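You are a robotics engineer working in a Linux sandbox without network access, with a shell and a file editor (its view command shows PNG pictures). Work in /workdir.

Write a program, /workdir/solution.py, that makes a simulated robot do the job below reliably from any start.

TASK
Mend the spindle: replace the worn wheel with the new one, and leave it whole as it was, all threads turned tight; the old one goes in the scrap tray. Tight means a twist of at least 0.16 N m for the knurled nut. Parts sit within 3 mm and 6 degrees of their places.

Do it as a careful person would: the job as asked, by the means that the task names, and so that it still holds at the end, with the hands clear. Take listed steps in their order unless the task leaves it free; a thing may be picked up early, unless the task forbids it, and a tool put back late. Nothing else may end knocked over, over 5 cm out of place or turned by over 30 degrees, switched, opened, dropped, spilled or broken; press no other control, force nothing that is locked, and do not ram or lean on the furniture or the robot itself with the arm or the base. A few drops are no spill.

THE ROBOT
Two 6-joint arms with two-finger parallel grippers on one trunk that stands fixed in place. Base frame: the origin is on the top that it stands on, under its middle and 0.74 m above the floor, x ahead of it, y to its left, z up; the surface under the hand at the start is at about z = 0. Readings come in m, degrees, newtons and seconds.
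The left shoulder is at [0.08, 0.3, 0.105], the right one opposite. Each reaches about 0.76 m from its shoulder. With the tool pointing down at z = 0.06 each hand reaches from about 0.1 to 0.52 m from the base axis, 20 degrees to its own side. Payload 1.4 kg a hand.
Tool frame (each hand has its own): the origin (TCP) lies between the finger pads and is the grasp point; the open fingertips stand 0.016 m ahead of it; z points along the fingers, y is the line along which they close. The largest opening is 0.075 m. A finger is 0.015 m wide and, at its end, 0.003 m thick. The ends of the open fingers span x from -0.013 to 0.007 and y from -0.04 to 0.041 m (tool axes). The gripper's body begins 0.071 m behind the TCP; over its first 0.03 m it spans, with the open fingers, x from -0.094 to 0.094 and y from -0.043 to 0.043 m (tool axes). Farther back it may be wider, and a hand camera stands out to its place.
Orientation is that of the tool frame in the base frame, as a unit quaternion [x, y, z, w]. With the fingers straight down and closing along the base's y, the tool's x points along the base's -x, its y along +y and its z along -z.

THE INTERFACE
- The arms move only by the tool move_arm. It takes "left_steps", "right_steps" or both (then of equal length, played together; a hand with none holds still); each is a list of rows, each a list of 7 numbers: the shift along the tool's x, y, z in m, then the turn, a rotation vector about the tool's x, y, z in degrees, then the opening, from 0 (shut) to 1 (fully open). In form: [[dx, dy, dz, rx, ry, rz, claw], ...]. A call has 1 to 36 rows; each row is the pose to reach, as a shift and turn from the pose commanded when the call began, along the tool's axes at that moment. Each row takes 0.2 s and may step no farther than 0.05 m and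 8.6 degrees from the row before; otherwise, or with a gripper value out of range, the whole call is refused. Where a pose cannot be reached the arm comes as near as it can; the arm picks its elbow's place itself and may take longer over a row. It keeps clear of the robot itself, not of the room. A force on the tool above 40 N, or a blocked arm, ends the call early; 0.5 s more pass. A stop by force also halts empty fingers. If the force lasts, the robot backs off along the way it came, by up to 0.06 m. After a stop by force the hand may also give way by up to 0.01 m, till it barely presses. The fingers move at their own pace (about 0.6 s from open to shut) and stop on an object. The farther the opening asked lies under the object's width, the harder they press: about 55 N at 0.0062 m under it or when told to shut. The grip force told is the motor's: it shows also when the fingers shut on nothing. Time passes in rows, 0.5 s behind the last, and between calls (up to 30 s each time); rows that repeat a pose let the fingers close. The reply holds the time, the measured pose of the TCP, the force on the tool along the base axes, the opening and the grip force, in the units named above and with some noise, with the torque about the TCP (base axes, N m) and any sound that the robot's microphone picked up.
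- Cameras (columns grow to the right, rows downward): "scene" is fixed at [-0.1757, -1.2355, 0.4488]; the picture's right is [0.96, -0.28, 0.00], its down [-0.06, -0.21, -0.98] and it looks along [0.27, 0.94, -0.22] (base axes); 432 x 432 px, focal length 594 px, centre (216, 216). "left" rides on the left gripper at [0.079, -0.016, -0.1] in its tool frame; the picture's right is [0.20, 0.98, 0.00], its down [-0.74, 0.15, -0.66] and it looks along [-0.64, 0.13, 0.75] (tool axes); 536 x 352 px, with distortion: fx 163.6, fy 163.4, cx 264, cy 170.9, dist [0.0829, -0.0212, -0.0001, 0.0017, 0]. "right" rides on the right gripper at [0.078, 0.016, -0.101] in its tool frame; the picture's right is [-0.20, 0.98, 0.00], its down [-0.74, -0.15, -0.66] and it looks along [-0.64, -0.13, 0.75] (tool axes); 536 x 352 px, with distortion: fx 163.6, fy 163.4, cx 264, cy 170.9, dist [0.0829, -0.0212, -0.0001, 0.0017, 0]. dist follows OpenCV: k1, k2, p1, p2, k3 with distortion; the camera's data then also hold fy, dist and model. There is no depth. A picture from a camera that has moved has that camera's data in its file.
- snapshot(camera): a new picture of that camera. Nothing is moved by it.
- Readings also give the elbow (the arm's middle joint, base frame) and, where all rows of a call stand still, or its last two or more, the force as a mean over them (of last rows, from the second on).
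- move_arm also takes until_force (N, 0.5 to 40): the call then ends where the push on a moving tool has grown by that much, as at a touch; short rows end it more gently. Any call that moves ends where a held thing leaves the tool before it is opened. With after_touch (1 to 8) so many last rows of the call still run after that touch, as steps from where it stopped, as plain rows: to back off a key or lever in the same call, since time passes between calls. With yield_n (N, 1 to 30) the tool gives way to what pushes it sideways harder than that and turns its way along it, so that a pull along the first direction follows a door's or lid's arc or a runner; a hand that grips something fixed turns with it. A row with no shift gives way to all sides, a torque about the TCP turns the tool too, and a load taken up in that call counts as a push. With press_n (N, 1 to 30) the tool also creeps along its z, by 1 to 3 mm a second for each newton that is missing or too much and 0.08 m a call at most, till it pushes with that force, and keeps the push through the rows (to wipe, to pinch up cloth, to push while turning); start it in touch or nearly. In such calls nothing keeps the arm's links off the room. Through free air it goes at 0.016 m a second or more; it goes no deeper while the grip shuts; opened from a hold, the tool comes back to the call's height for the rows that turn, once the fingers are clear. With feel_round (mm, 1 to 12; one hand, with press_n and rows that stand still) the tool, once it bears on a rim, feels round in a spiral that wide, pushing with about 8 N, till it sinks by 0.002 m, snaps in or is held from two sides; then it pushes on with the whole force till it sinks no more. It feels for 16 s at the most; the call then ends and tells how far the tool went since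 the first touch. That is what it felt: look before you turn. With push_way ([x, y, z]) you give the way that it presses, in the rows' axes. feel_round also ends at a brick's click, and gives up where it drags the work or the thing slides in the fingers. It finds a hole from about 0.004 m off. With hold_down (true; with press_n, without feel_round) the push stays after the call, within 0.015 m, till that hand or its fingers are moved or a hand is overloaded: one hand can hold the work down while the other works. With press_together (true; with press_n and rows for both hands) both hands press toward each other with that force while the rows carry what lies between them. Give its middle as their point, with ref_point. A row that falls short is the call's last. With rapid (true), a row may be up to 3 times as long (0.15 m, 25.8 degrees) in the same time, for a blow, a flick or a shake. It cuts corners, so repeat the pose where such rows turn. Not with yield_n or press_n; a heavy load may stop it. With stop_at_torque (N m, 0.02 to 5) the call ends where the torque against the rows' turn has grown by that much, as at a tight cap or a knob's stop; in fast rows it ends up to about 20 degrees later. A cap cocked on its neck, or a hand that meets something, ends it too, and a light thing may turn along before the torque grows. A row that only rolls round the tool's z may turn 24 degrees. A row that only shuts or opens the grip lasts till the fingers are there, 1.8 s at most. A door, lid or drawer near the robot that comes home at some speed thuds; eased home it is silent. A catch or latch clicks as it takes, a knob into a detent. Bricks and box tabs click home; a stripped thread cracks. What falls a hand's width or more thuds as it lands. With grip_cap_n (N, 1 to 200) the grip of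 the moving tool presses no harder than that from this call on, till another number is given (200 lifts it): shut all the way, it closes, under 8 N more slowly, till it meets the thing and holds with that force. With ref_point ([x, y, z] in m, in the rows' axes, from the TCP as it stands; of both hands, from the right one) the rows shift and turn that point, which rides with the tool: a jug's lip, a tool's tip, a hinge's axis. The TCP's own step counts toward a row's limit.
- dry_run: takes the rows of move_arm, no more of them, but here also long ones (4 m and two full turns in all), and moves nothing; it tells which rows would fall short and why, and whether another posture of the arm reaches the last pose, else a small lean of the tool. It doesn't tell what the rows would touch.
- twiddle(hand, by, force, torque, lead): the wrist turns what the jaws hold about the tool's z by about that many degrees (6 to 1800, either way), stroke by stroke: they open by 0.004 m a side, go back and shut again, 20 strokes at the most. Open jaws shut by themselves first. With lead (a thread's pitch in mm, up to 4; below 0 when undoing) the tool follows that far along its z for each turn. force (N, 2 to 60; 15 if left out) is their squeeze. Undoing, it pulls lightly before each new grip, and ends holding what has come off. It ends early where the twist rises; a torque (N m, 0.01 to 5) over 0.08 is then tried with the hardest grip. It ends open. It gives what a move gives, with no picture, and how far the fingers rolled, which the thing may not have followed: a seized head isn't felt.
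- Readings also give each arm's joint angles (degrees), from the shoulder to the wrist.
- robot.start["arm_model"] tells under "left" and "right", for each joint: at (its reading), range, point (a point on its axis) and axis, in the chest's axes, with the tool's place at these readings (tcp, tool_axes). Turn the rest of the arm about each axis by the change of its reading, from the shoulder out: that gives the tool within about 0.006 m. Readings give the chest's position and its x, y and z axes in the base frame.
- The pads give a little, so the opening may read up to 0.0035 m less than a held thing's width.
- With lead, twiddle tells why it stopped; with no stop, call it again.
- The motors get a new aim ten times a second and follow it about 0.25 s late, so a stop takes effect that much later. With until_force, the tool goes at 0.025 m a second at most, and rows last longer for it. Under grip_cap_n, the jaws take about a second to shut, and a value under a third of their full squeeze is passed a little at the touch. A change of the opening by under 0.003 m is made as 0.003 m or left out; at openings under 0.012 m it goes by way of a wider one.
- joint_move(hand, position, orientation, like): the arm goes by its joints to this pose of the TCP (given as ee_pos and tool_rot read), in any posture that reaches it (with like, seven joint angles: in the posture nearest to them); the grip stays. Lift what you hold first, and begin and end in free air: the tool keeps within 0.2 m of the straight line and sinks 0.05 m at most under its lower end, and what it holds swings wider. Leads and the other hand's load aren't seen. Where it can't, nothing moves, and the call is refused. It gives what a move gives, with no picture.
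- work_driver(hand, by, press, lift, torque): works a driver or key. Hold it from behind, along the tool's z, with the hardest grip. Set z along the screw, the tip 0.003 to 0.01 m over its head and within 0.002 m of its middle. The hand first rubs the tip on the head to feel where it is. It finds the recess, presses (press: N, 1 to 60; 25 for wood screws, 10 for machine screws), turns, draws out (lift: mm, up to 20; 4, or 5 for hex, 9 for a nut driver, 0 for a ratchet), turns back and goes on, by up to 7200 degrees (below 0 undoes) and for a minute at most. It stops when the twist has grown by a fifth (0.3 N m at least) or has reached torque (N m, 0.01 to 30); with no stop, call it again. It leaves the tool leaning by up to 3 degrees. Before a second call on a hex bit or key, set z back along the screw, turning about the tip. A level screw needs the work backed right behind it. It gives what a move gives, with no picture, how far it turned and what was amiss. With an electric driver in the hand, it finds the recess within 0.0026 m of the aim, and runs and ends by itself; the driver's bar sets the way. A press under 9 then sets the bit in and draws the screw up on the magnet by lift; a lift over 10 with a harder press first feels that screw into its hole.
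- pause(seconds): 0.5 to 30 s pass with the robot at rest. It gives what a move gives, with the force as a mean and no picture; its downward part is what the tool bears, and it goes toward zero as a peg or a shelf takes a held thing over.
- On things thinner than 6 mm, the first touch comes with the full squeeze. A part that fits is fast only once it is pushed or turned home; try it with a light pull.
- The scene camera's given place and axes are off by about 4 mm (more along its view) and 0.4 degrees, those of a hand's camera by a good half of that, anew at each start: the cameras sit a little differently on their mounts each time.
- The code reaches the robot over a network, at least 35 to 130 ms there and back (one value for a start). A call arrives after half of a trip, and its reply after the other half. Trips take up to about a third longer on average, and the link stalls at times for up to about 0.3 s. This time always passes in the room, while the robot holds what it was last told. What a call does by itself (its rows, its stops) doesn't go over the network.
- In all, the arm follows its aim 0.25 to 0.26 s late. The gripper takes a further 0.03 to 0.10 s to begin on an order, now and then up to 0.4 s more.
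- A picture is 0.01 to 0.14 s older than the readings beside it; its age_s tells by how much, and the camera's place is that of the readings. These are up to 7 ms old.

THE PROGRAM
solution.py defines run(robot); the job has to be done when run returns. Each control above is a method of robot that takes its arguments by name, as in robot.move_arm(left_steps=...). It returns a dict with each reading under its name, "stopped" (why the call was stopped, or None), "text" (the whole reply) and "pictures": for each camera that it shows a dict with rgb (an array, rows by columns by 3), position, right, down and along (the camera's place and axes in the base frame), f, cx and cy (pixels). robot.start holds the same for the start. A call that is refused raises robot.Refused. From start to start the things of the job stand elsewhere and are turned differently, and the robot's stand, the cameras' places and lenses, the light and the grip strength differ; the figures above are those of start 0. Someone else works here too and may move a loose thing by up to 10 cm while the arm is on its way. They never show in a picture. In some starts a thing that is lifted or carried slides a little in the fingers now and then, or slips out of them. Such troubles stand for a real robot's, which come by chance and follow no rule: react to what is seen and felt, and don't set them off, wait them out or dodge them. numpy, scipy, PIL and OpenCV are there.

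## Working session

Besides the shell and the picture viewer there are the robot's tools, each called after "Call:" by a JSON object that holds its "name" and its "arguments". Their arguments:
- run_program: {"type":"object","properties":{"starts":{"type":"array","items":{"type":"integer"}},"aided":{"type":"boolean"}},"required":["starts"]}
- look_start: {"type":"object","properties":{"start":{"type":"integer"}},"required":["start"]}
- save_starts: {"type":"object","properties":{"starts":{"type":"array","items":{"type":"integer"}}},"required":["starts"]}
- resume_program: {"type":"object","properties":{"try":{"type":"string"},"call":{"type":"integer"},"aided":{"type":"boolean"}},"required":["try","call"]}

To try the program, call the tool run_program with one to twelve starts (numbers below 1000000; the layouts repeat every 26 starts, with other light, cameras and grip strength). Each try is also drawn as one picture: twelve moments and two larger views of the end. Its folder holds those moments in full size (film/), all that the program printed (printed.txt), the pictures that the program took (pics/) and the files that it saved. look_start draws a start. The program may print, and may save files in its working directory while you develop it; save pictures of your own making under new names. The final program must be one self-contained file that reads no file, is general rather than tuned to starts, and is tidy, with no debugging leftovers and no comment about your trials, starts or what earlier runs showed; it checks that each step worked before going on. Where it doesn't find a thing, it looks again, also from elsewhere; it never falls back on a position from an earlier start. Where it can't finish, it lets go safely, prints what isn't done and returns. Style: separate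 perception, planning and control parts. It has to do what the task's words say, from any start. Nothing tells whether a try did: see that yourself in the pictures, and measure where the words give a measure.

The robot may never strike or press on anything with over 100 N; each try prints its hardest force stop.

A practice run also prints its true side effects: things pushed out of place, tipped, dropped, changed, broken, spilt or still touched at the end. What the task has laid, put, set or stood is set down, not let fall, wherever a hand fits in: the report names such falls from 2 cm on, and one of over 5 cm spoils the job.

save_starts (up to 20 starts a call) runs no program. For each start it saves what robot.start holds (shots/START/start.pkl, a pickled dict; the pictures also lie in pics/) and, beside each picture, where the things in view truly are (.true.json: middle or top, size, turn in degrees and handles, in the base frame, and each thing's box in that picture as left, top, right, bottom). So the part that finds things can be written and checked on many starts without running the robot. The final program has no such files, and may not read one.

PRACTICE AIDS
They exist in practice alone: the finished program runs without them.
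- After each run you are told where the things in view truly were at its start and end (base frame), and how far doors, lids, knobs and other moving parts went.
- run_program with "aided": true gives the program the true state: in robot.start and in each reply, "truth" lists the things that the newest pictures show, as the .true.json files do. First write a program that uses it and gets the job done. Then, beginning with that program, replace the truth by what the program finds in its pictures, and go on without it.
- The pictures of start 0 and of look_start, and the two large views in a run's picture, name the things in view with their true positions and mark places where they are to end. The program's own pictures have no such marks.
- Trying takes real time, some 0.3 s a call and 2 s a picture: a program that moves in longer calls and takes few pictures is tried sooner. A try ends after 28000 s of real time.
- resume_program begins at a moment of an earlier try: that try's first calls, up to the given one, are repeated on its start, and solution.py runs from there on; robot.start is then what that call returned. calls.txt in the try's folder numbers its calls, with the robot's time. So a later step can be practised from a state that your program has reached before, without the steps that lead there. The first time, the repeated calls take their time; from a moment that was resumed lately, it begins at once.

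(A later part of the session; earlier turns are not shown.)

```bash
cd /workdir && cat src/p3_vision.py src/p5_plan.py
```

```text
# ======================================================================================
# Perception
# ======================================================================================

# Colour classes: the middle and half width of the hue, then the ranges of saturation and value.
COLOURS = {
    "table": (160, 28, 0.33, 2.0, 0.04, 2.0),
    "housing": (200, 75, -1.0, 0.34, 0.12, 2.0),
    "orange": (22, 11, 0.55, 2.0, 0.12, 2.0),
    "red": (0, 13, 0.42, 2.0, 0.10, 2.0),
    "yellow": (52, 11, 0.50, 2.0, 0.15, 2.0),
    "brass": (56, 26, 0.42, 2.0, 0.10, 2.0),
    "steel": (0, 999, -1.0, 0.33, 0.20, 2.0),
    "white": (0, 999, -1.0, 0.30, 0.45, 2.0),
    "dark": (0, 999, -1.0, 0.36, -1.0, 0.33),
}
TABLE_RGB = np.array([0.145, 0.33, 0.268])


def within(value, low, high, softness):
    return np.clip(0.5 + np.minimum(value - low, high - value) / softness, 0, 1)


def colour_share(hsv, name):
    hue, width, s_low, s_high, v_low, v_high = COLOURS[name]
    return (within(wrap(hsv[..., 0] - hue), -width, width, 6) * within(hsv[..., 1], s_low, s_high, 0.12)
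            * within(hsv[..., 2], v_low, v_high, 0.06))


class Picture:
    """A camera picture with its lens and its given place, colour-balanced on the table top."""

    def __init__(self, data):
        self.raw = np.asarray(data["rgb"], np.float32) / 255
        self.size = np.array(self.raw.shape[1::-1])
        self.focal = np.array([data["f"], data.get("fy", data["f"])])
        self.centre = np.array([data["cx"], data["cy"]])
        self.dist = np.array(data.get("dist", np.zeros(5)), float)
        axes = Rotation.from_matrix(np.column_stack([data["right"], data["down"], data["along"]]))
        self.given = pose(data["position"], axes.as_matrix())
        self.shares = {}

    @cached_property
    def rgb(self):
        table = colour_share(cv2.cvtColor(self.raw, cv2.COLOR_RGB2HSV), "table") > 0.9
        if table.sum() < 2000:
            return self.raw
        gain = TABLE_RGB / np.median(self.raw[table], axis=0)
        return self.raw * np.float32(np.clip(gain / gain[1], 0.92, 1.08) * np.clip(gain[1], 0.75, 1.35))

    @cached_property
    def hsv(self):
        return cv2.cvtColor(cv2.GaussianBlur(self.rgb, (0, 0), 0.7), cv2.COLOR_RGB2HSV)

    def share(self, colour):
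        """How far each pixel has that colour, from 0 to 1."""
        if colour not in self.shares:
            self.shares[colour] = np.float32(colour_share(self.hsv, colour))
        return self.shares[colour]

    def project(self, points):
        """Pixels of points in the camera's frame; far outside the picture for those out of sight."""
        k1, k2, p1, p2, k3 = self.dist
        depth = np.maximum(points[..., 2], 1e-6)
        x, y = points[..., 0] / depth, points[..., 1] / depth
        r = x * x + y * y
        gain = 1 + r * (k1 + r * (k2 + r * k3))
        flat = np.stack([x * gain + 2 * p1 * x * y + p2 * (r + 2 * x * x),
                         y * gain + 2 * p2 * x * y + p1 * (r + 2 * y * y)], axis=-1)
        return np.where((r < 4)[..., None], flat * self.focal + self.centre, -999.0)

    def rays(self, pixels):
        flat = (np.reshape(pixels, (-1, 1, 2)) - self.centre) / self.focal
        flat = cv2.undistortPointsIter(flat, np.eye(3), self.dist, None, None, (cv2.TERM_CRITERIA_COUNT, 20, 0))
        return unit(np.column_stack([flat[:, 0], np.ones(len(flat))]))

    def shows(self, pixels, margin=0):
        return np.all((pixels >= margin) & (pixels <= self.size - 1 - margin), axis=-1)


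def sample(image, pixels):
    return cv2.remap(image, np.float32(pixels), None, cv2.INTER_LINEAR, borderMode=cv2.BORDER_REPLICATE)


# Visible edge samples of a model; an empty colour marks an edge with the same colour on both sides.
Outline = namedtuple("Outline", "points tangents normals colours weights")
# A thing's pose in the camera's frame, the share of its outline that was met, and in how many samples.
Fit = namedtuple("Fit", "seen support count")


def outline(picture, solids, seen, screens=()):
    """The edges of the solids that show at the pose `seen`. Screens are (solids, pose) that may hide them."""
    eye = inverse(seen)[:3, 3]
    spacing = 2.0 * np.linalg.norm(eye - 0.3 * eye[2] * EZ) / picture.focal[0]
    rows = [solid.edges(eye, spacing) for solid in solids]
    owner = np.repeat(np.arange(len(solids)), [len(r) for r in rows])
    points, tangents, face_a, face_b = np.concatenate(rows).transpose(1, 0, 2)
    view = unit(eye - points)
    facing = np.sort([dot(face_a, view), dot(face_b, view)], axis=0)
    crease = facing[0] > 0
    normals = unit(np.cross(tangents, view))
    normals *= np.where(dot(normals, face_a + face_b) < 0, -1, 1)[:, None]
    fillet = np.array([solid.fillet for solid in solids])[owner, None]
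    points = points + fillet * np.where(crease[:, None], unit(face_a + face_b), normals)

    reach = np.linalg.norm(points - eye, axis=1)
    beside = 1.6 * reach / picture.focal[0]
    colours = np.array([solid.colour for solid in solids])
    keep = (facing[1] > 0) & picture.shows(picture.project(apply(seen, points)), 3)
    for side in (-1, 1):
        rays = unit(points + side * beside[:, None] * normals - eye)
        hits = np.array([solid.hit(eye, rays) for solid in solids])
        own = np.flatnonzero(crease | (side < 0))
        hits[owner[own], own] = np.where(hits[owner[own], own] < reach[own] - 0.03, 0, reach[own])
        keep &= hits.min(0) > reach - 3 * beside
        for screen, screen_seen in screens:
            into = inverse(screen_seen) @ seen
            for solid in screen:
                keep &= solid.hit(apply(into, eye), rays @ into[:3, :3].T) > reach
    plain = crease | (np.isfinite(hits.min(0)) & (colours[hits.argmin(0)] == colours[owner]))
    weights = np.array([solid.trust for solid in solids])[owner] * np.where(plain, 0.15, 1.0)
    keep &= weights > 0
    return Outline(points[keep], tangents[keep], normals[keep], np.where(plain, "", colours[owner])[keep],
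                   weights[keep])


class EdgeScan:
    """Picture profiles across an outline, and how the outline moves with the thing's pose."""

    STEP = 0.5

    def __init__(self, picture, edges, seen, pivot, reach):
        def pixels_of(points):
            return picture.project(apply(seen, points))

        self.picture, self.edges = picture, edges
        self.pixels = pixels_of(edges.points)
        slopes = np.stack([pixels_of(edges.points + 1e-5 * axis) - self.pixels for axis in np.eye(3)], axis=2) / 1e-5
        self.along = unit(dot(slopes, edges.tangents[:, None]))
        across = self.along[:, ::-1] * [1, -1]
        self.across = across * np.sign(dot(across, dot(slopes, edges.normals[:, None])))[:, None]
        by_shift = np.einsum("ni,nij->nj", self.across, slopes)
        self.jacobian = np.hstack([by_shift, np.radians(np.cross(edges.points - pivot, by_shift))])
        self.offsets = np.arange(-reach, reach + 0.01, self.STEP)

    def profiles(self, image, rows=slice(None)):
        line = self.pixels[rows, None] + self.offsets[:, None] * self.across[rows, None]
        return sum(sample(image, line + shift * self.along[rows, None]) for shift in (-1, 0, 1)) / 3

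    def colour_steps(self):
        """For each sample and offset: how clearly the edge's colour ends there."""
        steps = np.zeros((len(self.pixels), len(self.offsets)))
        for colour in set(self.edges.colours) - {""}:
            rows = self.edges.colours == colour
            share = self.profiles(self.picture.share(colour), rows)
            steps[rows, 4:-4] = np.maximum(share[:, :-8] - share[:, 8:], 0)
        return steps

    def nearest_edges(self, window):
        """The offset of the best picture edge at each sample, and how far it is believed."""
        rgb = self.profiles(self.picture.rgb)
        slope = gaussian_filter1d(rgb, 1.3, axis=1, order=1, mode="nearest") / self.STEP
        coloured = self.edges.colours != ""
        shade = unit(rgb[:, np.abs(self.offsets + 2.5) < 0.6].mean(1))[:, None] * coloured[:, None, None]
        strength = np.linalg.norm(slope - 0.65 * dot(slope, shade)[..., None] * shade, axis=2)
        belief = np.where(coloured[:, None], np.clip(2.5 * self.colour_steps() - 0.25, 0, 1), 1)
        belief = belief * np.clip(strength / 0.015 - 0.4, 0, 1)
        peak = (strength >= maximum_filter1d(strength, 3, axis=1)) & (np.abs(self.offsets) <= 2 * window)
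        best = np.argmax(peak * belief * np.sqrt(strength) * np.exp(-0.5 * (self.offsets / window) ** 2), axis=1)
        rows = np.arange(len(best))
        before, at, after = (strength[rows, best + k] for k in (-1, 0, 1))
        fine = np.clip(0.5 * (after - before) / np.maximum(2 * at - before - after, 1e-9), -1, 1)
        return self.offsets[best] + fine * self.STEP, (peak * belief)[rows, best]


def coarse_search(scan, doubt):
    """The change of pose, within about `doubt`, that best lays the outline on the colour borders."""
    rows = np.flatnonzero(scan.edges.colours != "")
    rows = rows[::max(1, len(rows) // 150)]
    steps, jacobian = scan.colour_steps()[rows] * scan.edges.weights[rows, None], scan.jacobian[rows] * doubt
    random = np.random.default_rng(0)
    mean, cover = np.zeros(6), np.eye(6)
    for blur in (4, 3, 2, 1.5, 1, 0.7):
        soft = gaussian_filter1d(steps, blur / scan.STEP, axis=1, mode="constant") * np.hypot(1, 0.6 * blur)
        soft[:, [0, -1]] = 0
        tries = mean + random.standard_normal((1200, 6)) @ np.linalg.cholesky(cover).T
        column = np.rint((tries @ jacobian.T - scan.offsets[0]) / scan.STEP).astype(int)
        score = soft[np.arange(len(rows)), np.clip(column, 0, soft.shape[1] - 1)].mean(1) - 0.004 * dot(tries, tries)
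        best = tries[np.argsort(score)[-50:]]
        mean, cover = best[-15:].mean(0), 1.3 * np.cov(best.T) + 1e-4 * np.eye(6)
    return mean * doubt


def fit_outline(picture, edges_at, guess, doubt, pivot):
    """Fit a pose to the picture. `doubt` is the guess's spread: three shifts and three turns about the pivot."""
    doubt, pivot, seen = np.asarray(doubt, float), np.asarray(pivot, float), guess
    for window in (None, 2.0, 1.5, 1.0, 0.8, 0.8):
        edges = edges_at(seen)
        coloured = edges.colours != ""
        if coloured.sum() < 8:
            return Fit(guess, 0.0, 0)
        scan = EdgeScan(picture, edges, seen, pivot, 7 if window else 40)
        if window is None:
            change = coarse_search(scan, doubt)
        else:
            offsets, belief = scan.nearest_edges(window)
            so_far = inverse(guess) @ seen
            so_far = np.concatenate([apply(so_far, pivot) - pivot, turn_of(so_far)])
            change = np.zeros(6)
            for _ in range(4):
                miss = offsets - scan.jacobian @ change
                weighted = scan.jacobian.T * (belief * edges.weights / (1 + (2 * miss / window) ** 2) / 0.6 ** 2)
                change = np.linalg.solve(weighted @ scan.jacobian + np.diag(doubt ** -2),
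                                         weighted @ offsets - so_far / doubt ** 2)
        seen = seen @ motion(change[:3], change[3:], pivot)
    met = (belief > 0.3) & (np.abs(miss) < 0.8)
    return Fit(seen, np.average(met[coloured], weights=edges.weights[coloured]), int(met[coloured].sum()))


def fit_model(picture, solids, guess, doubt, pivot=(0, 0, 0), screens=()):
    return fit_outline(picture, lambda seen: outline(picture, solids, seen, screens), guess, doubt, pivot)


# ======================================================================================
# Planning
# ======================================================================================

TOOL_DOWN = np.diag([-1.0, 1.0, -1.0])
# Postures that a way may pass: the reach from the arm's base, the height and the tilt of the tool.
STOPOVERS = ((0.2, 0.13, 10), (0.2, 0.21, 20), (0.3, 0.16, 20), (0.28, 0.23, 25), (0.22, 0.29, 35), (0.33, 0.31, 42))


def tool_axes(yaw, tilt):
    """The fingers point down and lean by `tilt` toward the heading `yaw`; the camera is behind them."""
    return turn(yaw * EZ) @ turn(-tilt * EY) @ TOOL_DOWN


def grasp_on(part, yaw, tilt):
    """The tool's pose in a part's frame."""
    axes = tool_axes(yaw, tilt)
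    return pose(part.pad * EZ - axes @ PAD, axes)


class Arm:
    """Kinematics of one arm. Its joints: heading, shoulder, elbow, wrist pitch, wrist yaw, roll."""

    SHOULDER_OUT, UPPER, FORE, WRIST = 0.02, 0.264, np.array([0.245, 0.0, 0.06]), 0.074
    TOOL = pose((0.166, 0, -0.044), turn(90 * EY))

    def __init__(self, model, chest):
        self.base = np.add(chest, [*model["point"][0][:2], model["point"][1][2]])
        ranges = np.delete(np.array(model["range"], float), 2, axis=0)
        ranges[0] = np.abs(ranges[0]).min() * np.array([-1, 1])
        ranges[4] -= 90
        self.low, self.high = ranges.T

    def heading_to(self, point):
        return heading(point - self.base)

    def distance_to(self, point):
        return np.linalg.norm((point - self.base)[..., :2], axis=-1)

    def joints(self, tool):
        """The joint angles for a tool pose, or None if the arm is too short."""
        wrist = tool @ inverse(self.TOOL)
        azimuth = self.heading_to(wrist[:3, 3])
        pitch, yaw, roll = Rotation.from_matrix(turn(-azimuth * EZ) @ wrist[:3, :3]).as_euler("YZX", degrees=True)
        out = self.distance_to(wrist[:3, 3]) - self.SHOULDER_OUT - self.WRIST * np.cos(np.radians(pitch))
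        up = wrist[2, 3] - self.base[2] + self.WRIST * np.sin(np.radians(pitch))
        span, fore = np.hypot(out, up), np.linalg.norm(self.FORE)
        if not 0.05 < span < self.UPPER + fore:
            return None
        at_shoulder = np.arccos((self.UPPER ** 2 + span ** 2 - fore ** 2) / (2 * self.UPPER * span))
        at_elbow = np.arccos((self.UPPER ** 2 + fore ** 2 - span ** 2) / (2 * self.UPPER * fore))
        shoulder = np.degrees(np.arctan2(out, up) - at_shoulder)
        elbow = np.degrees(np.pi - at_elbow + np.arctan2(self.FORE[2], self.FORE[0]))
        return np.array([azimuth, shoulder, elbow, pitch + 90 - shoulder - elbow, yaw, roll])

    def slack(self, joints):
        """How far the nearest joint is from its limit, or the elbow from being stretched."""
        if joints is None:
            return -99.0
        return min(np.min(joints - self.low), np.min(self.high - joints), (joints[2] - 22) / 4)

    def chain(self, joints):
        """For rows of joint angles: the tool poses, and balls that cover the links from the wrist back."""
        def about(axis, angles):
            return turn(np.outer(angles, axis))

        q = np.atleast_2d(joints).T
        upper = about(EZ, q[0]) @ about(EY, q[1])
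        fore = upper @ about(EY, q[2] - 90)
        link = fore @ about(EY, q[3])
        shoulder = self.base + self.SHOULDER_OUT * radial(q[0])
        elbow = shoulder + self.UPPER * upper[..., 2]
        knuckle = elbow + fore @ self.FORE
        wrist = np.tile(np.eye(4), (len(knuckle), 1, 1))
        wrist[:, :3, 3] = knuckle + self.WRIST * link[..., 0]
        wrist[:, :3, :3] = link @ about(EZ, q[4]) @ about(EX, q[5])
        centres = [wrist[:, :3, 3] + 0.05 * link[..., 2]]
        centres += [knuckle + s * (elbow - knuckle) for s in np.arange(5) / 5]
        centres += [elbow + s * (shoulder - elbow) for s in np.arange(7) / 6]
        balls = np.stack(centres, axis=1)
        return wrist @ self.TOOL, np.concatenate([balls, np.full((*balls.shape[:2], 1), 0.042)], axis=2)

    def tool(self, joints):
        return self.chain(joints)[0][0]

    def posture(self, azimuth, reach, height, tilt):
        return self.joints(pose((self.base + reach * radial(azimuth)) * [1, 1, 0] + height * EZ,
                                tool_axes(azimuth, tilt)))

    def balls(self, joints, on_tool):
        """For rows of joint angles: the balls that ride on the tool, and those of the links."""
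        tools, links = self.chain(joints)
        moved = np.tile(on_tool, (len(tools), 1, 1))
        moved[..., :3] = np.einsum("nij,kj->nki", tools[:, :3, :3], on_tool[:, :3]) + tools[:, None, :3, 3]
        return moved, links


def outside(excess):
    """The signed distance from a box-like shape, given how far a point exceeds it along each axis."""
    return np.linalg.norm(np.maximum(excess, 0), axis=-1) + np.minimum(excess.max(-1), 0)


def from_box(points, place, box):
    return outside(np.abs(apply(inverse(place), points) - box.centre) - box.half)


def from_post(points, foot, radius, top):
    across = np.linalg.norm(points[..., :2] - foot[:2], axis=-1)
    return outside(np.stack([across - radius, points[..., 2] - top], axis=-1))


def from_balls(points, balls):
    return np.min(np.linalg.norm(points[..., None, :] - balls[..., None, :, :3], axis=-1) - balls[..., None, :, 3], -1)


def from_trunk(points):
    """The trunk is a round foot with a mast that leans back."""
    mast = unit(np.array([-0.3, 0.0, 1.0]))
    off_mast = np.linalg.norm(np.cross(points - 0.06 * EZ, mast), axis=-1) - 0.03
    return np.minimum(from_post(points, np.zeros(2), 0.052, 0.08), off_mast)


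class Bench:
    """What is known of the things on the table."""

    def __init__(self, bases):
        self.bases = bases
        self.spindle = self.leaflet = self.tray = None
        self.stack = [WORN_WHEEL, FLANGE, NUT, GUARD]
        self.loose = {}

    def seat_of(self, part):
        return raised(self.spindle, part.seat)

    def place_of(self, part):
        return self.seat_of(part) if part in self.stack else self.loose.get(part.name, (part, None))[1]

    def distance(self, points, skip=None):
        """How far points are from the nearest thing other than the table and the part `skip`."""
        gaps = [from_trunk(points)] + [from_post(points, base, 0.05, 0.14) for base in self.bases]
        if self.spindle is not None:
            gaps += [from_box(points, self.spindle, box) for box in HOUSING[:2]]
            gaps += [from_post(points, apply(self.spindle, post.centre), post.radius, post.high)
                     for post in HOUSING[3:]]
        if self.leaflet is not None:
            planes = LEAFLET[0].planes
            gaps.append(np.max(apply(inverse(self.leaflet), points) @ planes[:, :3].T + planes[:, 3], axis=-1))
        if self.tray is not None and skip is not TRAY:
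            gaps.append(from_box(points, self.tray, TRAY[0]))
        for part, place in [(part, self.seat_of(part)) for part in self.stack] + list(self.loose.values()):
            if part is not skip:
                local = apply(inverse(place), points)
                gaps += [from_post(local, solid.centre, solid.radius, solid.high) for solid in part.solids]
        return np.min(gaps, axis=0)


def shortest_route(start, goal, stopovers, is_free):
    """Joint angles from start to goal with at most two stopovers, or None."""
    nodes = [start, goal] + stopovers
    cost = np.linalg.norm((np.array(nodes)[:, None] - nodes) * [1, 1.5, 1.5, 0.7, 0.7, 0.4], axis=2) + 5
    inner = range(2, len(nodes))
    routes = [(0, 1)] + [(0, a, 1) for a in inner] + [(0, a, b, 1) for a in inner for b in inner if a != b]
    known = {}

    def leg_free(a, b):
        if (a, b) not in known:
            known[a, b] = is_free(joint_steps(nodes[a], nodes[b], 2.5))
        return known[a, b]

    for route in sorted(routes, key=lambda r: cost[r[:-1], r[1:]].sum()):
        legs = list(zip(route, route[1:]))
        if all(leg_free(*leg) for leg in legs[-1:] + legs):
            return [nodes[k] for k in route]
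    return None


def joint_steps(a, b, step):
    return np.linspace(a, b, int(np.abs(b - a).max() / step) + 2)[1:]
```

```bash
cd /workdir && cat src/p6_hand.py src/x1.py src/dev.py
```

```text
# ======================================================================================
# Control
# ======================================================================================


class Trouble(Exception):
    """A step did not work out."""


class Lost(Trouble):
    """The part is no longer in the fingers."""


class Hand:
    """One arm with its gripper and camera.

    The joints read a little differently from where they truly are. `offset` is that difference as the
    camera last showed it; `now` and all targets are true poses, `read` and `aim` are in the robot's terms.
    """

    def __init__(self, robot, side, bench):
        self.robot, self.side, self.bench = robot, side, bench
        self.arm = Arm(robot.start["arm_model"][side], robot.start["chest position"])
        self.reply = robot.start
        self.aim = self.read
        self.offset = np.zeros(6)
        self.opening = FULL_OPENING
        self.mount = inverse(self.read) @ Picture(robot.start["pictures"][side]).given
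        self.part = self.held = self.other = None

    @property
    def read(self):
        return pose(self.reply[self.side + "_ee_pos"],
                    Rotation.from_quat(self.reply[self.side + "_tool_rot"]).as_matrix())

    @property
    def width(self):
        return self.reply[self.side + "_width"]

    @property
    def joints(self):
        return self.solve(self.read) + self.offset

    @property
    def now(self):
        return self.arm.tool(self.joints)

    @property
    def camera(self):
        return self.now @ self.mount

    def solve(self, tool):
        joints = self.arm.joints(tool)
        if joints is None:
            raise Trouble(f"a pose is out of the {self.side} arm's reach")
        return joints

    def anchor(self, place, seen):
        """Correct the joint offsets by a thing whose place is known and that the camera sees at `seen`."""
        self.offset = self.solve(place @ inverse(self.mount @ seen)) - self.solve(self.read)

    def slack(self, tool):
        joints = self.arm.joints(tool)
        return self.arm.slack(None if joints is None else joints - self.offset)

    def tool_balls(self, opening=None, part=None, held=None):
        balls = gripper_balls(opening or max(self.opening, self.width), self.mount[:3, 3])
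        if part is None:
            return balls
        load = part_balls(part)
        return np.vstack([balls, np.column_stack([apply(held, load[:, :3]), load[:, 3]])])

    def clearance(self, joints, on_tool, skip=None, floor=0.0):
        """For rows of joint angles: the smallest gap between this arm and anything else."""
        tool, links = self.arm.balls(joints, on_tool)
        other = np.concatenate(self.other.arm.balls(self.other.joints, self.other.tool_balls()), axis=1)[0]
        balls = np.concatenate([tool, links[:, :9]], axis=1)
        points = balls[..., :3]
        gaps = np.min([self.bench.distance(points, skip), from_balls(points, other) - 0.02, points[..., 2] - floor], 0)
        own = from_balls(tool[..., :3], links[:, 5:]) - tool[..., 3]
        return np.minimum((gaps - balls[..., 3]).min(1), own.min(1))

    def send(self, aims, **options):
        """Move through poses in the robot's terms. False if it stopped short."""
        for first in range(0, len(aims), 36):
            ways = [inverse(self.aim) @ aim for aim in aims[first:first + 36]]
            rows = [[*way[:3, 3].tolist(), *turn_of(way).tolist(), float(self.opening / FULL_OPENING)] for way in ways]
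            self.reply = self.robot.move_arm(**{self.side + "_steps": rows}, **options)
            self.aim = aims[first:first + 36][-1]
            distance, angle = apart(self.aim, self.read)
            if self.reply["stopped"] or distance > 0.02 or angle > 6:
                note("STOP", self.side, self.reply["stopped"], distance, angle)  #dbg
                self.aim = self.read
                return False
        return True

    def follow(self, path, rest=0, **options):
        """Move through true joint angles, then stand for `rest` rows."""
        path = np.clip(np.array(path) - self.offset, self.arm.low + 0.7, self.arm.high - 0.7)
        aims = [self.aim]
        for aim in self.arm.chain(path)[0]:
            aims += between(aims[-1], aim, 0.048, 8.4)
        return self.send(aims[1:] + aims[-1:] * rest, **options)

    def move(self, target, speed=0.06, rest=1, **options):
        """Move straight to a pose."""
        path = [self.solve(step) for step in between(self.now, target, speed * 0.2, 6)]
        return self.follow(path, rest, **options)

    def settle(self, target, within_mm=0.6):
        """Work against the joints' friction until the readings are at the pose."""
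        goal = np.clip(self.solve(target) - self.offset, self.arm.low + 1.5, self.arm.high - 1.5)
        for _ in range(4):
            distance, angle = apart(self.arm.tool(goal), self.read)
            note("   settle", round(distance * 1e3, 1), round(angle, 1), (self.solve(self.aim) - self.solve(self.read)).round(2))  #dbg
            if distance < within_mm / 1000 and angle < 0.8:
                return
            lead = self.solve(self.aim) - self.solve(self.read)
            miss = goal - self.solve(self.read)
            lead = np.where((lead * miss < 0) & (np.abs(miss) > 0.04), 0.1 * np.sign(miss), lead)
            self.follow([goal + self.offset + np.clip(lead + 0.3 * miss, -1, 1)], rest=1)

    def travel(self, target, rest=1):
        """Go to a pose or to joint angles by a way that keeps clear of everything."""
        goal = self.solve(target) if np.ndim(target) == 2 else target
        for _ in range(2):
            route = self.route_to(goal)
            path = np.concatenate([joint_steps(a, b, 0.5) for a, b in zip(route, route[1:])])
            if self.follow(self.paced(path), rest):
                return
            self.check_hold()
        raise Trouble(f"the {self.side} arm was stopped on its way")

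    def paced(self, path):
        """Thin a dense path out to one entry a row, easing in and out."""
        tools = self.arm.chain(path)[0]
        turns = Rotation.from_matrix(tools[:, :3, :3])
        steps = np.maximum(np.linalg.norm(np.diff(tools[:, :3, 3], axis=0), axis=1) / 0.03,
                           np.degrees((turns[:-1].inv() * turns[1:]).magnitude()) / 7) if len(path) > 1 else []
        rows = np.concatenate([[0], np.cumsum(steps)])
        speeds = np.array([0.3, 0.7] + [1] * max(0, int(np.ceil(rows[-1])) - 2) + [0.7, 0.3])
        return path[np.minimum(np.searchsorted(rows, np.cumsum(speeds) / speeds.sum() * rows[-1]), len(path) - 1)]

    def route_to(self, goal):
        start, on_tool = self.joints, self.tool_balls(None, self.part, self.held)
        ends = self.clearance([start, goal], on_tool)
        stopovers = [self.arm.joints(raised(self.arm.tool(end), lift))
                     for end in (start, goal) for lift in (0.03, 0.06, 0.1, 0.15)]
        for share in np.linspace(0, 1, 4):
            middle = start + share * (goal - start)
            for reach, height, tilt in STOPOVERS:
                stopovers.append(self.arm.posture(middle[0], reach, height, tilt))
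                stopovers.append(np.concatenate([stopovers[-1][:4], middle[4:]]))
        stopovers = [joints for joints in stopovers if joints is not None and self.arm.slack(joints - self.offset) > 1]
        for margin in (0.025, 0.012):
            def is_free(path):
                eased = [gap - 0.002 + 0.001 * np.abs(path - end).max(1) for gap, end in zip(ends, (start, goal))]
                return np.all(self.clearance(path, on_tool) >= np.minimum(margin, np.minimum(*eased)))

            route = shortest_route(start, goal, stopovers, is_free)
            if route:
                note("  route", self.side, len(route), margin, ends.round(3), goal.round())  #dbg
                return route
        raise Trouble(f"the {self.side} arm finds no free way")

    def set_opening(self, opening, **options):
        self.opening = min(opening, FULL_OPENING)
        self.send([self.aim], **options)

    def grips(self, part):
        return -0.005 < self.width - part.width < 0.003

    def check_hold(self):
        if self.part is not None and self.width < self.part.width - 0.008:
            name, self.part = self.part.name, None
            raise Lost(f"the {name} slipped out of the fingers")

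    def look(self):
        return Picture(self.robot.snapshot(camera=self.side)["pictures"][self.side])


def finger_outline(seen):
    starts, ends, sides = (np.repeat(np.array(column, float), 16, axis=0) for column in zip(*FINGER_EDGES))
    points = (starts + np.tile(np.linspace(0, 1, 16), len(FINGER_EDGES))[:, None] * (ends - starts)) / 1000
    return Outline(points, unit(ends - starts), np.outer(sides, EY), np.full(len(points), "dark"), np.ones(len(points)))
def shifted(solids, h, trust=1):
    import copy
    out = [copy.copy(s) for s in solids]
    for s in out: s.low += h; s.high += h; s.trust *= trust
    return out
def fix(hand, doubt=(.003, 1.5), skip=None):
    b = hand.bench; pic = hand.look(); solids = list(HOUSING)
    for p in b.stack: solids += shifted(p.solids, p.seat, p is not skip)
    scr = [(gripper_solids(hand.width), inverse(hand.mount))]
    if hand.part:
        g = fit_model(pic, hand.part.solids, inverse(hand.mount) @ hand.held, [.002] * 3 + [3] * 3, hand.part.pad * EZ, scr)
        hand.held = hand.mount @ g.seen; scr.append((hand.part.solids, g.seen))
    f = fit_model(pic, solids, inverse(hand.camera) @ b.spindle, [doubt[0]] * 3 + [doubt[1]] * 3, apply(inverse(b.spindle), hand.now[:3, 3]), scr)
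    was = hand.now
    if f.support > .35: hand.anchor(b.spindle, f.seen)
    note("fix", round(f.support, 2), f.count, "d", ((hand.now - was)[:3, 3] * 1e3).round(1), turn_of(hand.now @ inverse(was)).round(1), "off", hand.offset.round(1), "F", hand.reply[hand.side + "_wrist_force"])
    if hand.part: note("  held", round(g.support, 2), g.count, fmt(hand.held), "at", fmt(inverse(b.spindle) @ hand.now @ hand.held), tru(hand.part.name))
    return pic
def run(robot):
    b = Bench([]); L, R = hands = [Hand(robot, s, b) for s in ("left", "right")]; L.other, R.other = R, L; b.bases = [h.arm.base for h in hands]
    def tp(n): c, y, _ = tru(n); return pose([c[0], c[1], 0], turn(EZ * (y + 90)))
    b.spindle = tp("guard"); b.leaflet = tp("leaflet") @ pose([-.0965, 0, 0]); b.tray = tp("scrap tray") @ pose(axes=turn(90 * EZ)); b.loose["new wheel"] = (NEW_WHEEL, tp("new wheel"))
    for h in hands:
        f = fit_outline(Picture(robot.start["pictures"][h.side]), finger_outline, inverse(h.mount), [.003] * 3 + [.25] * 3, h.mount[:3, 3]); h.mount = inverse(f.seen); note("mount", f.support, h.mount[:3, 3])
        h.move(pose(h.now[:3, 3] * [1, 1, 0] + [-.02, 0, .22], tool_axes(h.joints[0], 25)), .15)
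        h.travel(h.arm.posture(20 * np.sign(h.arm.base[1]), .2, .21, 20))
    h = min(hands, key=lambda h: h.arm.distance_to(b.spindle[:3, 3])); az = h.arm.heading_to(b.spindle[:3, 3])
    def park(part):
        tilt = part.tilts[0]; best = None
        for a in np.arange(-100, 100, 5):
            for r in np.arange(.16, .42, .02):
                p = h.arm.base * [1, 1, 0] + r * radial(a)
                if abs(p[1] - b.spindle[1, 3]) > .43 or p[0] > .38 or p[0] < .08: continue
                T = pose(p) @ grasp_on(part, a, tilt); q = h.arm.joints(T)
                if h.arm.slack(q) < 5: continue
                sc = min(.06, b.distance(p + .01 * EZ) - part.radius) + min(.03, h.clearance(q, h.tool_balls(.06), floor=-.03)[0]) - .02 * abs(r - .28)
                if best is None or sc > best[0]: best = sc, T
        T = best[1]; note("park", best[0], fmt(T))
        h.travel(raised(T, .04)); h.move(raised(T, .012))
        for z in np.arange(.009, -.02, -.003):
            h.follow([h.solve(raised(T, z))]); lag = h.read[2, 3] - h.aim[2, 3]
            if lag > .0045: break
        note("down", z, lag, h.reply[h.side + "_wrist_force"])
        b.loose[part.name] = (part, h.now @ h.held); h.part = None; h.set_opening(part.width + .02); h.look(); note(fmt(b.loose[part.name][1]), tru(part.name))
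        h.move(raised(h.now, .04)); pic = h.look()
        f = fit_model(pic, part.solids, inverse(h.camera) @ b.loose[part.name][1], [.004] * 3 + [3] * 3, screens=[(gripper_solids(h.width), inverse(h.mount))]); note("table", f.support, f.count, fmt(h.camera @ f.seen))
    def take(part):
        G = b.seat_of(part) @ grasp_on(part, az, part.tilts[0]); h.opening = min(.075, part.width + .025)
        h.travel(raised(G, .04 if part is not WORN_WHEEL else .06)); fix(h, (.008, 3)); h.opening = min(.075, part.width + .014); h.move(G); fix(h); h.settle(G)
        h.set_opening(0); note("grip", part.name, h.width); return G
    def lift(part):
        h.part = part; h.held = inverse(h.now) @ b.seat_of(part); b.stack.remove(part); fix(h)
        h.move(raised(h.now, SHAFT_TOP + .012 - part.seat), .04); fix(h)
    take(GUARD); lift(GUARD); park(GUARD)
    def at(yaw, rise): return raised(b.seat_of(NUT), rise) @ grasp_on(NUT, az + yaw, 12)
    h.opening = .055; h.travel(at(0, .03)); fix(h, (.008, 3)); rise = 0; h.move(at(0, 0)); fix(h); yaw = 0
    for k in range(36):
        h.follow([h.solve(at(y, rise)) for y in np.arange(yaw - 7.5, -61, -7.5)], 1)
        if k % 3 == 0: fix(h, skip=NUT); note("nut", k, tru("nut"))
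        h.set_opening(0); w = h.width; ok = h.follow([h.solve(at(y, rise + (y + 60) / 360 * .0015)) for y in np.arange(-52.5, 61, 7.5)]); yaw = 60; rise += .0005
        F = h.reply[h.side + "_wrist_force"]; Tq = h.reply[h.side + "_wrist_torque"]; d = 0
        if k > 9:
            z = h.read[2, 3]; h.follow([h.solve(at(60, rise + .008))], 1); d = h.read[2, 3] - z
        note("stroke", k, ok, w, F, Tq, "pull", round(d * 1e3, 1), h.reply[h.side + "_wrist_force"])
        if d > .0045: break
        if k > 9: h.follow([h.solve(at(60, rise))])
        h.set_opening(.05)
    h.part = NUT; h.held = inverse(grasp_on(NUT, 0, 12)); b.stack.remove(NUT); fix(h)
    h.move(at(0, .028), .03); fix(h); park(NUT)
    take(FLANGE); lift(FLANGE); park(FLANGE)
    take(WORN_WHEEL); lift(WORN_WHEEL); park(WORN_WHEEL)
    for y, t in ((0, 15), (50, 35), (-40, 35)):
        h.travel(pose(b.spindle[:3, 3] + .165 * EZ, tool_axes(az + y, t))); fix(h, (.008, 3))
import pickle as _pk, time as _tm, traceback as _tb
np.set_printoptions(precision=4, suppress=True, linewidth=200)
_LOG, _TXT, _FITS, _ST = [], [], [], {"n": 0, "t": 0, "truth": {}}
def note(*a): _TXT.append(f"[{_ST['n']} {_ST['t']:.0f}s] " + " ".join(str(x) for x in a))
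def fmt(T): return f"{(T[:3,3]*1e3).round(1)} z{np.degrees(T[:2,2]).round(1)} yaw {heading(T[:3,0]):.1f}"
def tru(n):
    t = [v for k, v in _ST["truth"].items() if n in k]
    return (t[0].get("centre"), t[0].get("yaw"), t[0].get("tilt")) if t else None
_STD = {h+k for h in ('left_','right_') for k in ('ee_pos','tool_rot','wrist_force','wrist_torque','width','gripper_force','joint angles','elbow','mean force')} | {'text','clock','truth','pictures','chest position','chest axes','stopped','taken',"left joints allow a turn about the tool's z of","right joints allow a turn about the tool's z of"}
class _Rec:
    def __init__(s, r):
        s._r = r; s.start = r.start; s.Refused = r.Refused; s._see(r.start); _LOG.append(dict(n=0, name="start", kw={}, r=r.start))
    def _see(s, r):
        for t in r.get("truth", []): _ST["truth"][t["name"]] = t
        for c, p in r.get("pictures", {}).items(): p["id"] = (_ST["n"], c)
    def __getattr__(s, name):
        def call(**kw):
            r = getattr(s._r, name)(**kw); _ST["n"] += 1; _ST["t"] = r.get("clock", _ST["t"]); s._see(r)
            _LOG.append(dict(n=_ST["n"], name=name, kw=kw, r=r))
            ex = [l for l in r["text"].split("\n") if l.split(":")[0] not in _STD]
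            if ex: note("EXTRA", ex)
            return r
        return call
_pi = Picture.__init__
def _pinit(s, d): _pi(s, d); s.id = d.get("id")
Picture.__init__ = _pinit
_fm = fit_model
def _ser(solids): return [(type(s).__name__, dict(s.__dict__)) for s in solids]
def fit_model(picture, solids, guess, doubt, pivot=(0, 0, 0), screens=()):
    f = _fm(picture, solids, guess, doubt, pivot, screens)
    _FITS.append(dict(id=picture.id, solids=_ser(solids), guess=guess, doubt=doubt, pivot=pivot, screens=[(_ser(a), b) for a, b in screens], fit=tuple(f)))
    return f
_run = run
def run(robot):
    t0 = _tm.time()
    try: _run(_Rec(robot))
    except Exception:
        note(_tb.format_exc()); print(_tb.format_exc()[-400:])
    finally:
        note("real", round(_tm.time() - t0))
        open("notes.txt", "w").write("\n".join(_TXT) + "\n"); _pk.dump(dict(log=_LOG, fits=_FITS), open("log.pkl", "wb"))
```

```bash
cd /workdir && cat dv.py dm.py t1.py mont.py; ls runs/007_start6 runs/007_start6/pics | head -60
```

```text
import numpy as np,cv2,pickle,glob
from mont import mont
exec(open('/workdir/src/base0.py').read())
def load(n): return pickle.load(open(glob.glob(f'/workdir/runs/{n:03d}_*/log.pkl')[0],'rb'))
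def pics(L): return [(e,c,p) for e in L for c,p in e['r'].get('pictures',{}).items()]
def camRT(p):
    R=np.array([p['right'],p['down'],p['along']]).T;u,_,v=np.linalg.svd(R);return u@v,np.array(p['position'])
def proj(p,X,RT=None):
    R,t=RT or camRT(p);c=(np.asarray(X,float)-t)@R;x=c[...,0]/c[...,2];y=c[...,1]/c[...,2]
    if 'dist' in p:
        k1,k2,p1,p2,k3=p['dist'];r=x*x+y*y;g=1+k1*r+k2*r*r+k3*r**3
        x,y=x*g+2*p1*x*y+p2*(r+2*x*x),y*g+p1*(r+2*y*y)+2*p2*x*y
    return np.stack([p['f']*x+p['cx'],p.get('fy',p['f'])*y+p['cy']],-1)
def circ(c,r,n=60): a=np.linspace(0,2*np.pi,n);return np.array(c)+r*np.c_[np.cos(a),np.sin(a),0*a]
def big(p,s): return cv2.resize(np.ascontiguousarray(p['rgb'][...,::-1]),None,fx=s,fy=s,interpolation=cv2.INTER_CUBIC)
def dots(im,uv,s,col=(0,255,0),r=1):
    for u in uv:
        if np.all(np.abs(u)<3000): cv2.circle(im,(int(round((u[0]+.5)*s-.5)),int(round((u[1]+.5)*s-.5))),r,col,-1)
def rect(p,c,z,half=.12,res=.0005,RT=None,grid=.02):
    g=np.arange(-half,half,res);X,Y=np.meshgrid(-g,-g,indexing='ij')
    uv=proj(p,np.stack([X+c[0],Y+c[1],0*X+z],-1),RT).astype(np.float32)
    im=cv2.remap(np.ascontiguousarray(p['rgb'][...,::-1]),uv[...,0],uv[...,1],cv2.INTER_CUBIC)
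    for x in np.arange(-10,11)*grid:
        for y in np.arange(-10,11)*grid: cv2.circle(im,(int(round((half-y)/res)),int(round((half-x)/res))),1 if x or y else 3,(0,255,255),-1)
    return im
def start(s): return pickle.load(open(f'/workdir/shots/{s}/start.pkl','rb'))
import json
def truth(s):
    T={}
    for c in ['scene','left','right']:
        for t in json.load(open(f'/workdir/shots/{s%26}/pics/000_{c}.true.json'))['things']: T[t['name']]=t
    return T
def rays(p,uv):
    K=np.array([[p['f'],0,p['cx']],[0,p.get('fy',p['f']),p['cy']],[0,0,1]])
    x=cv2.undistortPointsIter(np.array(uv,float).reshape(-1,1,2),K,np.array(p.get('dist',[0]*5),float),None,None,(3,50,1e-8)).reshape(-1,2)
    return np.c_[x,np.ones(len(x))]
from dv import *
for f in ('p0_head','p1_solids','p3_vision'): exec(open(f'/workdir/src/{f}.py').read())
MOUNT={'right':pose([.0783,.0163,-.101],rotv([-0.5148,-0.6325,1.6895])),'left':pose([.0783,-.0163,-.101],rotv([-0.6,-0.4876,1.3038]))}
Q=dict(bx=.06,by=.07,bz=.064,bf=.003,fx=.062,fy=.092,fz=.004,
 gr=.039,gz0=.146,gz1=.149,gf=.001,wr=.039,wb=.036,wz=.064,ws=122,kr=.013,k0=.153,kz=.169,kf=.0015,ex=.016,ey=.05,er=.009,ez0=.064,ez1=.078,
 pr=.004,pz=.082,Wr=.027,Wf=.002,Fr=.019,Fz=.005,Hr=.012,Nr=.017,Nf=.001,Nz=.013,Or=.027,Of=.002,Lr=.0125,Br=.006)
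def housing(q): return [Box('housing',q['bx'],q['by'],-.01,q['bz'],q['bf']),Box('housing',q['fx'],q['fy'],0,q['fz'],.0005,trust=.6)]+[Cylinder('steel',q['pr'],.06,q['pz'],.001,(q['ex'],s*q['ey']),trust=0) for s in(-1,1)]
def guard(q): return [Cylinder('orange',q['gr'],q['gz0'],q['gz1'],q['gf']),Wall('orange',q['wr'],q['wb'],q['wz'],q['gz0']+.001,q['ws']),Cylinder('dark',q['kr'],q['k0'],q['kz'],q['kf'],trust=.5)]+[Cylinder('orange',q['er'],q['ez0'],q['ez1'],.0005,(q['ex'],s*q['ey'])) for s in(-1,1)]
def worn(q,z=.074): return [Cylinder('dark',q['Or'],z,z+.032,q['Of'],trust=.2)]
def flange(q,z=.106): return [Cylinder('steel',q['Fr'],z,z+q['Fz'],.0005),Cylinder('steel',q['Hr'],z+q['Fz'],z+.014,.0005)]
def nut(q,z=.12): return [Cylinder('brass',q['Nr'],z,z+q['Nz'],q['Nf'])]
def fingers(w):
    return [Hull([(x,s*(w/2+y),z) for x,y,z in [(.007,-.001,.017),(.007,.003,.017),(-.004,-.001,.017),(-.004,.003,.017),(.007,-.001,-.07),(.007,.026,-.07),(.007,.026,-.045),(-.07,-.001,-.07),(-.07,.026,-.07)]]) for s in(-1,1)]+[Hull([(x,y,z) for x in(-.095,.007) for y in(-.05,.05) for z in(-.062,-.1)])]
def overlay(p,items,s=3):
    im=big(p,s);P=Picture(p)
    for solids,seen,screens in items:
        E=outline(P,solids,seen,screens) if isinstance(solids,list) else solids
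        if not len(E.points): continue
        sc=EdgeScan(P,E,seen,np.zeros(3),7);o,b=sc.nearest_edges(.8);ok=(b>.3)&(abs(o)<.8);c=E.colours!=''
        dots(im,sc.pixels[ok&c],s,(0,255,0));dots(im,sc.pixels[~ok&c],s,(0,0,255));dots(im,sc.pixels[~c],s,(255,255,0),0)
    return im
def frames(L):
    w={'left':.075,'right':.075};out=[]
    for e in L:
        for h in w: w[h]=e['r'].get(h+'_width',w[h])
        for c,p in e['r'].get('pictures',{}).items(): out.append(dict(p=p,c=c,w=w.get(c),e=e))
    return out
def bundle(obs,q,names,rounds=4,sig=None):
    """obs: dicts with P, model(q), seen, screens"""
    from scipy.spatial import cKDTree
    for it in range(rounds):
        H=np.diag([1/(30 if n=='ws' else .01)**2 for n in names]);g=np.zeros(len(names));res=[]
        for o in obs:
            P=o['P'];E=outline(P,o['model'](q),o['seen'],o['screens']);sc=EdgeScan(P,E,o['seen'],np.zeros(3),7)
            win=2 if it<rounds//2 else .8
            off,b=sc.nearest_edges(win);w=b*E.weights/(1+(2*off/win)**2)/.3**2;Jq=[]
            for n in names:
                d=.02 if n=='ws' else 1e-5
                E2=outline(P,o['model']({**q,n:q[n]+d}),o['seen'],o['screens']);dd,i=cKDTree(E2.points).query(E.points)
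                Jq.append(np.where(dd<1e-4,dot(E2.points[i]-E.points,sc.jacobian[:,:3])/d,0))
            Jq=np.array(Jq).T;J=sc.jacobian;A=np.linalg.inv((J.T*w)@J+np.diag(np.array([.01]*3+[3]*3)**-2.));B=(J.T*w)@Jq;gp=(J.T*w)@off
            H+=(Jq.T*w)@Jq-B.T@A@B;g+=(Jq.T*w)@off-B.T@A@gp;o['s']=(A,B,gp);res+=list(off[(b>.3)&(E.colours!='')])
        dq=np.linalg.solve(H,g)
        for n,d in zip(names,dq): q[n]+=d
        for o in obs: A,B,gp=o['s'];c=A@(gp-B@dq);o['seen']=o['seen']@motion(c[:3],c[3:],np.zeros(3))
    print('mad',np.median(np.abs(res)),' '.join(f'{n}={q[n]*(1 if n=="ws" else 1e3):.2f}({s*(1 if n=="ws" else 1e3):.2f})' for n,s in zip(names,np.sqrt(np.diag(np.linalg.inv(H))))))
from dm import *
F=frames(load(4));H=pose([.2,-.07,0]);out=[];obs=[]
for k in [4,5,6,7,8,9,17,18,19,20,21,22,23]:
    f=F[k];P=Picture(f['p']);m=(lambda q:housing(q)+guard(q)) if k<10 else (lambda q:housing(q)+worn(q)+flange(q)+nut(q))
    scr=[(fingers(f['w']),inverse(MOUNT['right']))];tl=P.given@inverse(MOUNT['right']);t0=time.time()
    r=fit_model(P,m(Q),inverse(P.given)@H,[.008]*3+[3]*3,tl[:3,3]-H[:3,3],scr)
    obs.append(dict(P=P,model=m,seen=r.seen,screens=scr,f=f,k=k,tl=tl,r=r,t=time.time()-t0))
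bundle(obs,Q,'bx bz bf fx fy fz gz0 gz1 gf wr wb wz ws kr k0 kz ex ey er ez0 ez1 Fr Fz Nr Nz'.split(),8)
for o in obs:
    tt=H@inverse(o['seen'])@inverse(MOUNT['right']);tl=o['tl']
    print(o['k'],round(o['r'].support,2),o['r'].count,((tt-tl)[:3,3]*1e3).round(1),turn_of(tt@inverse(tl)).round(2),round(o['t'],2))
    if o['k'] in(4,6,9,17,18,22): out.append(overlay(o['f']['p'],[(o['model'](Q),o['seen'],o['screens'])])[:560,450:1080])
mont(out,'v/a.png',3)
import sys,cv2,numpy as np
def mont(files,out,cols=4,scale=1,labels=None):
    ims=[cv2.imread(f) if isinstance(f,str) else f for f in files]
    ims=[cv2.resize(i,None,fx=scale,fy=scale,interpolation=cv2.INTER_CUBIC if scale>1 else cv2.INTER_AREA) for i in ims]
    h=max(i.shape[0] for i in ims);w=max(i.shape[1] for i in ims)
    rows=(len(ims)+cols-1)//cols
    M=np.zeros((rows*h,cols*w,3),np.uint8)
    for k,i in enumerate(ims):
        i=i.copy()
        cv2.putText(i,str(labels[k] if labels else k),(3,14),0,.5,(0,255,255),1)
        M[k//cols*h:k//cols*h+i.shape[0],k%cols*w:k%cols*w+i.shape[1]]=i
    cv2.imwrite(out,M)
if __name__=='__main__':
    import os
    mont(sys.argv[4:],sys.argv[1],int(sys.argv[2]),float(sys.argv[3]),[os.path.basename(f) for f in sys.argv[4:]])
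runs/007_start6:
calls.txt
film
film.png
log.pkl
notes.txt
pics
printed.txt
solution.py

runs/007_start6/pics:
000_left.json
000_left.png
000_right.json
000_right.png
000_scene.json
000_scene.png
008_left.json
008_left.png
010_left.json
010_left.png
013_left.json
013_left.png
016_left.json
016_left.png
030_left.json
030_left.png
033_left.json
033_left.png
035_left.json
035_left.png
038_left.json
038_left.png
040_left.json
040_left.png
058_left.json
058_left.png
076_left.json
076_left.png
093_left.json
093_left.png
114_left.json
114_left.png
136_left.json
136_left.png
158_left.json
158_left.png
162_left.json
162_left.png
164_left.json
164_left.png
176_left.json
176_left.png
178_left.json
178_left.png
181_left.json
181_left.png
183_left.json
183_left.png
187_left.json
```

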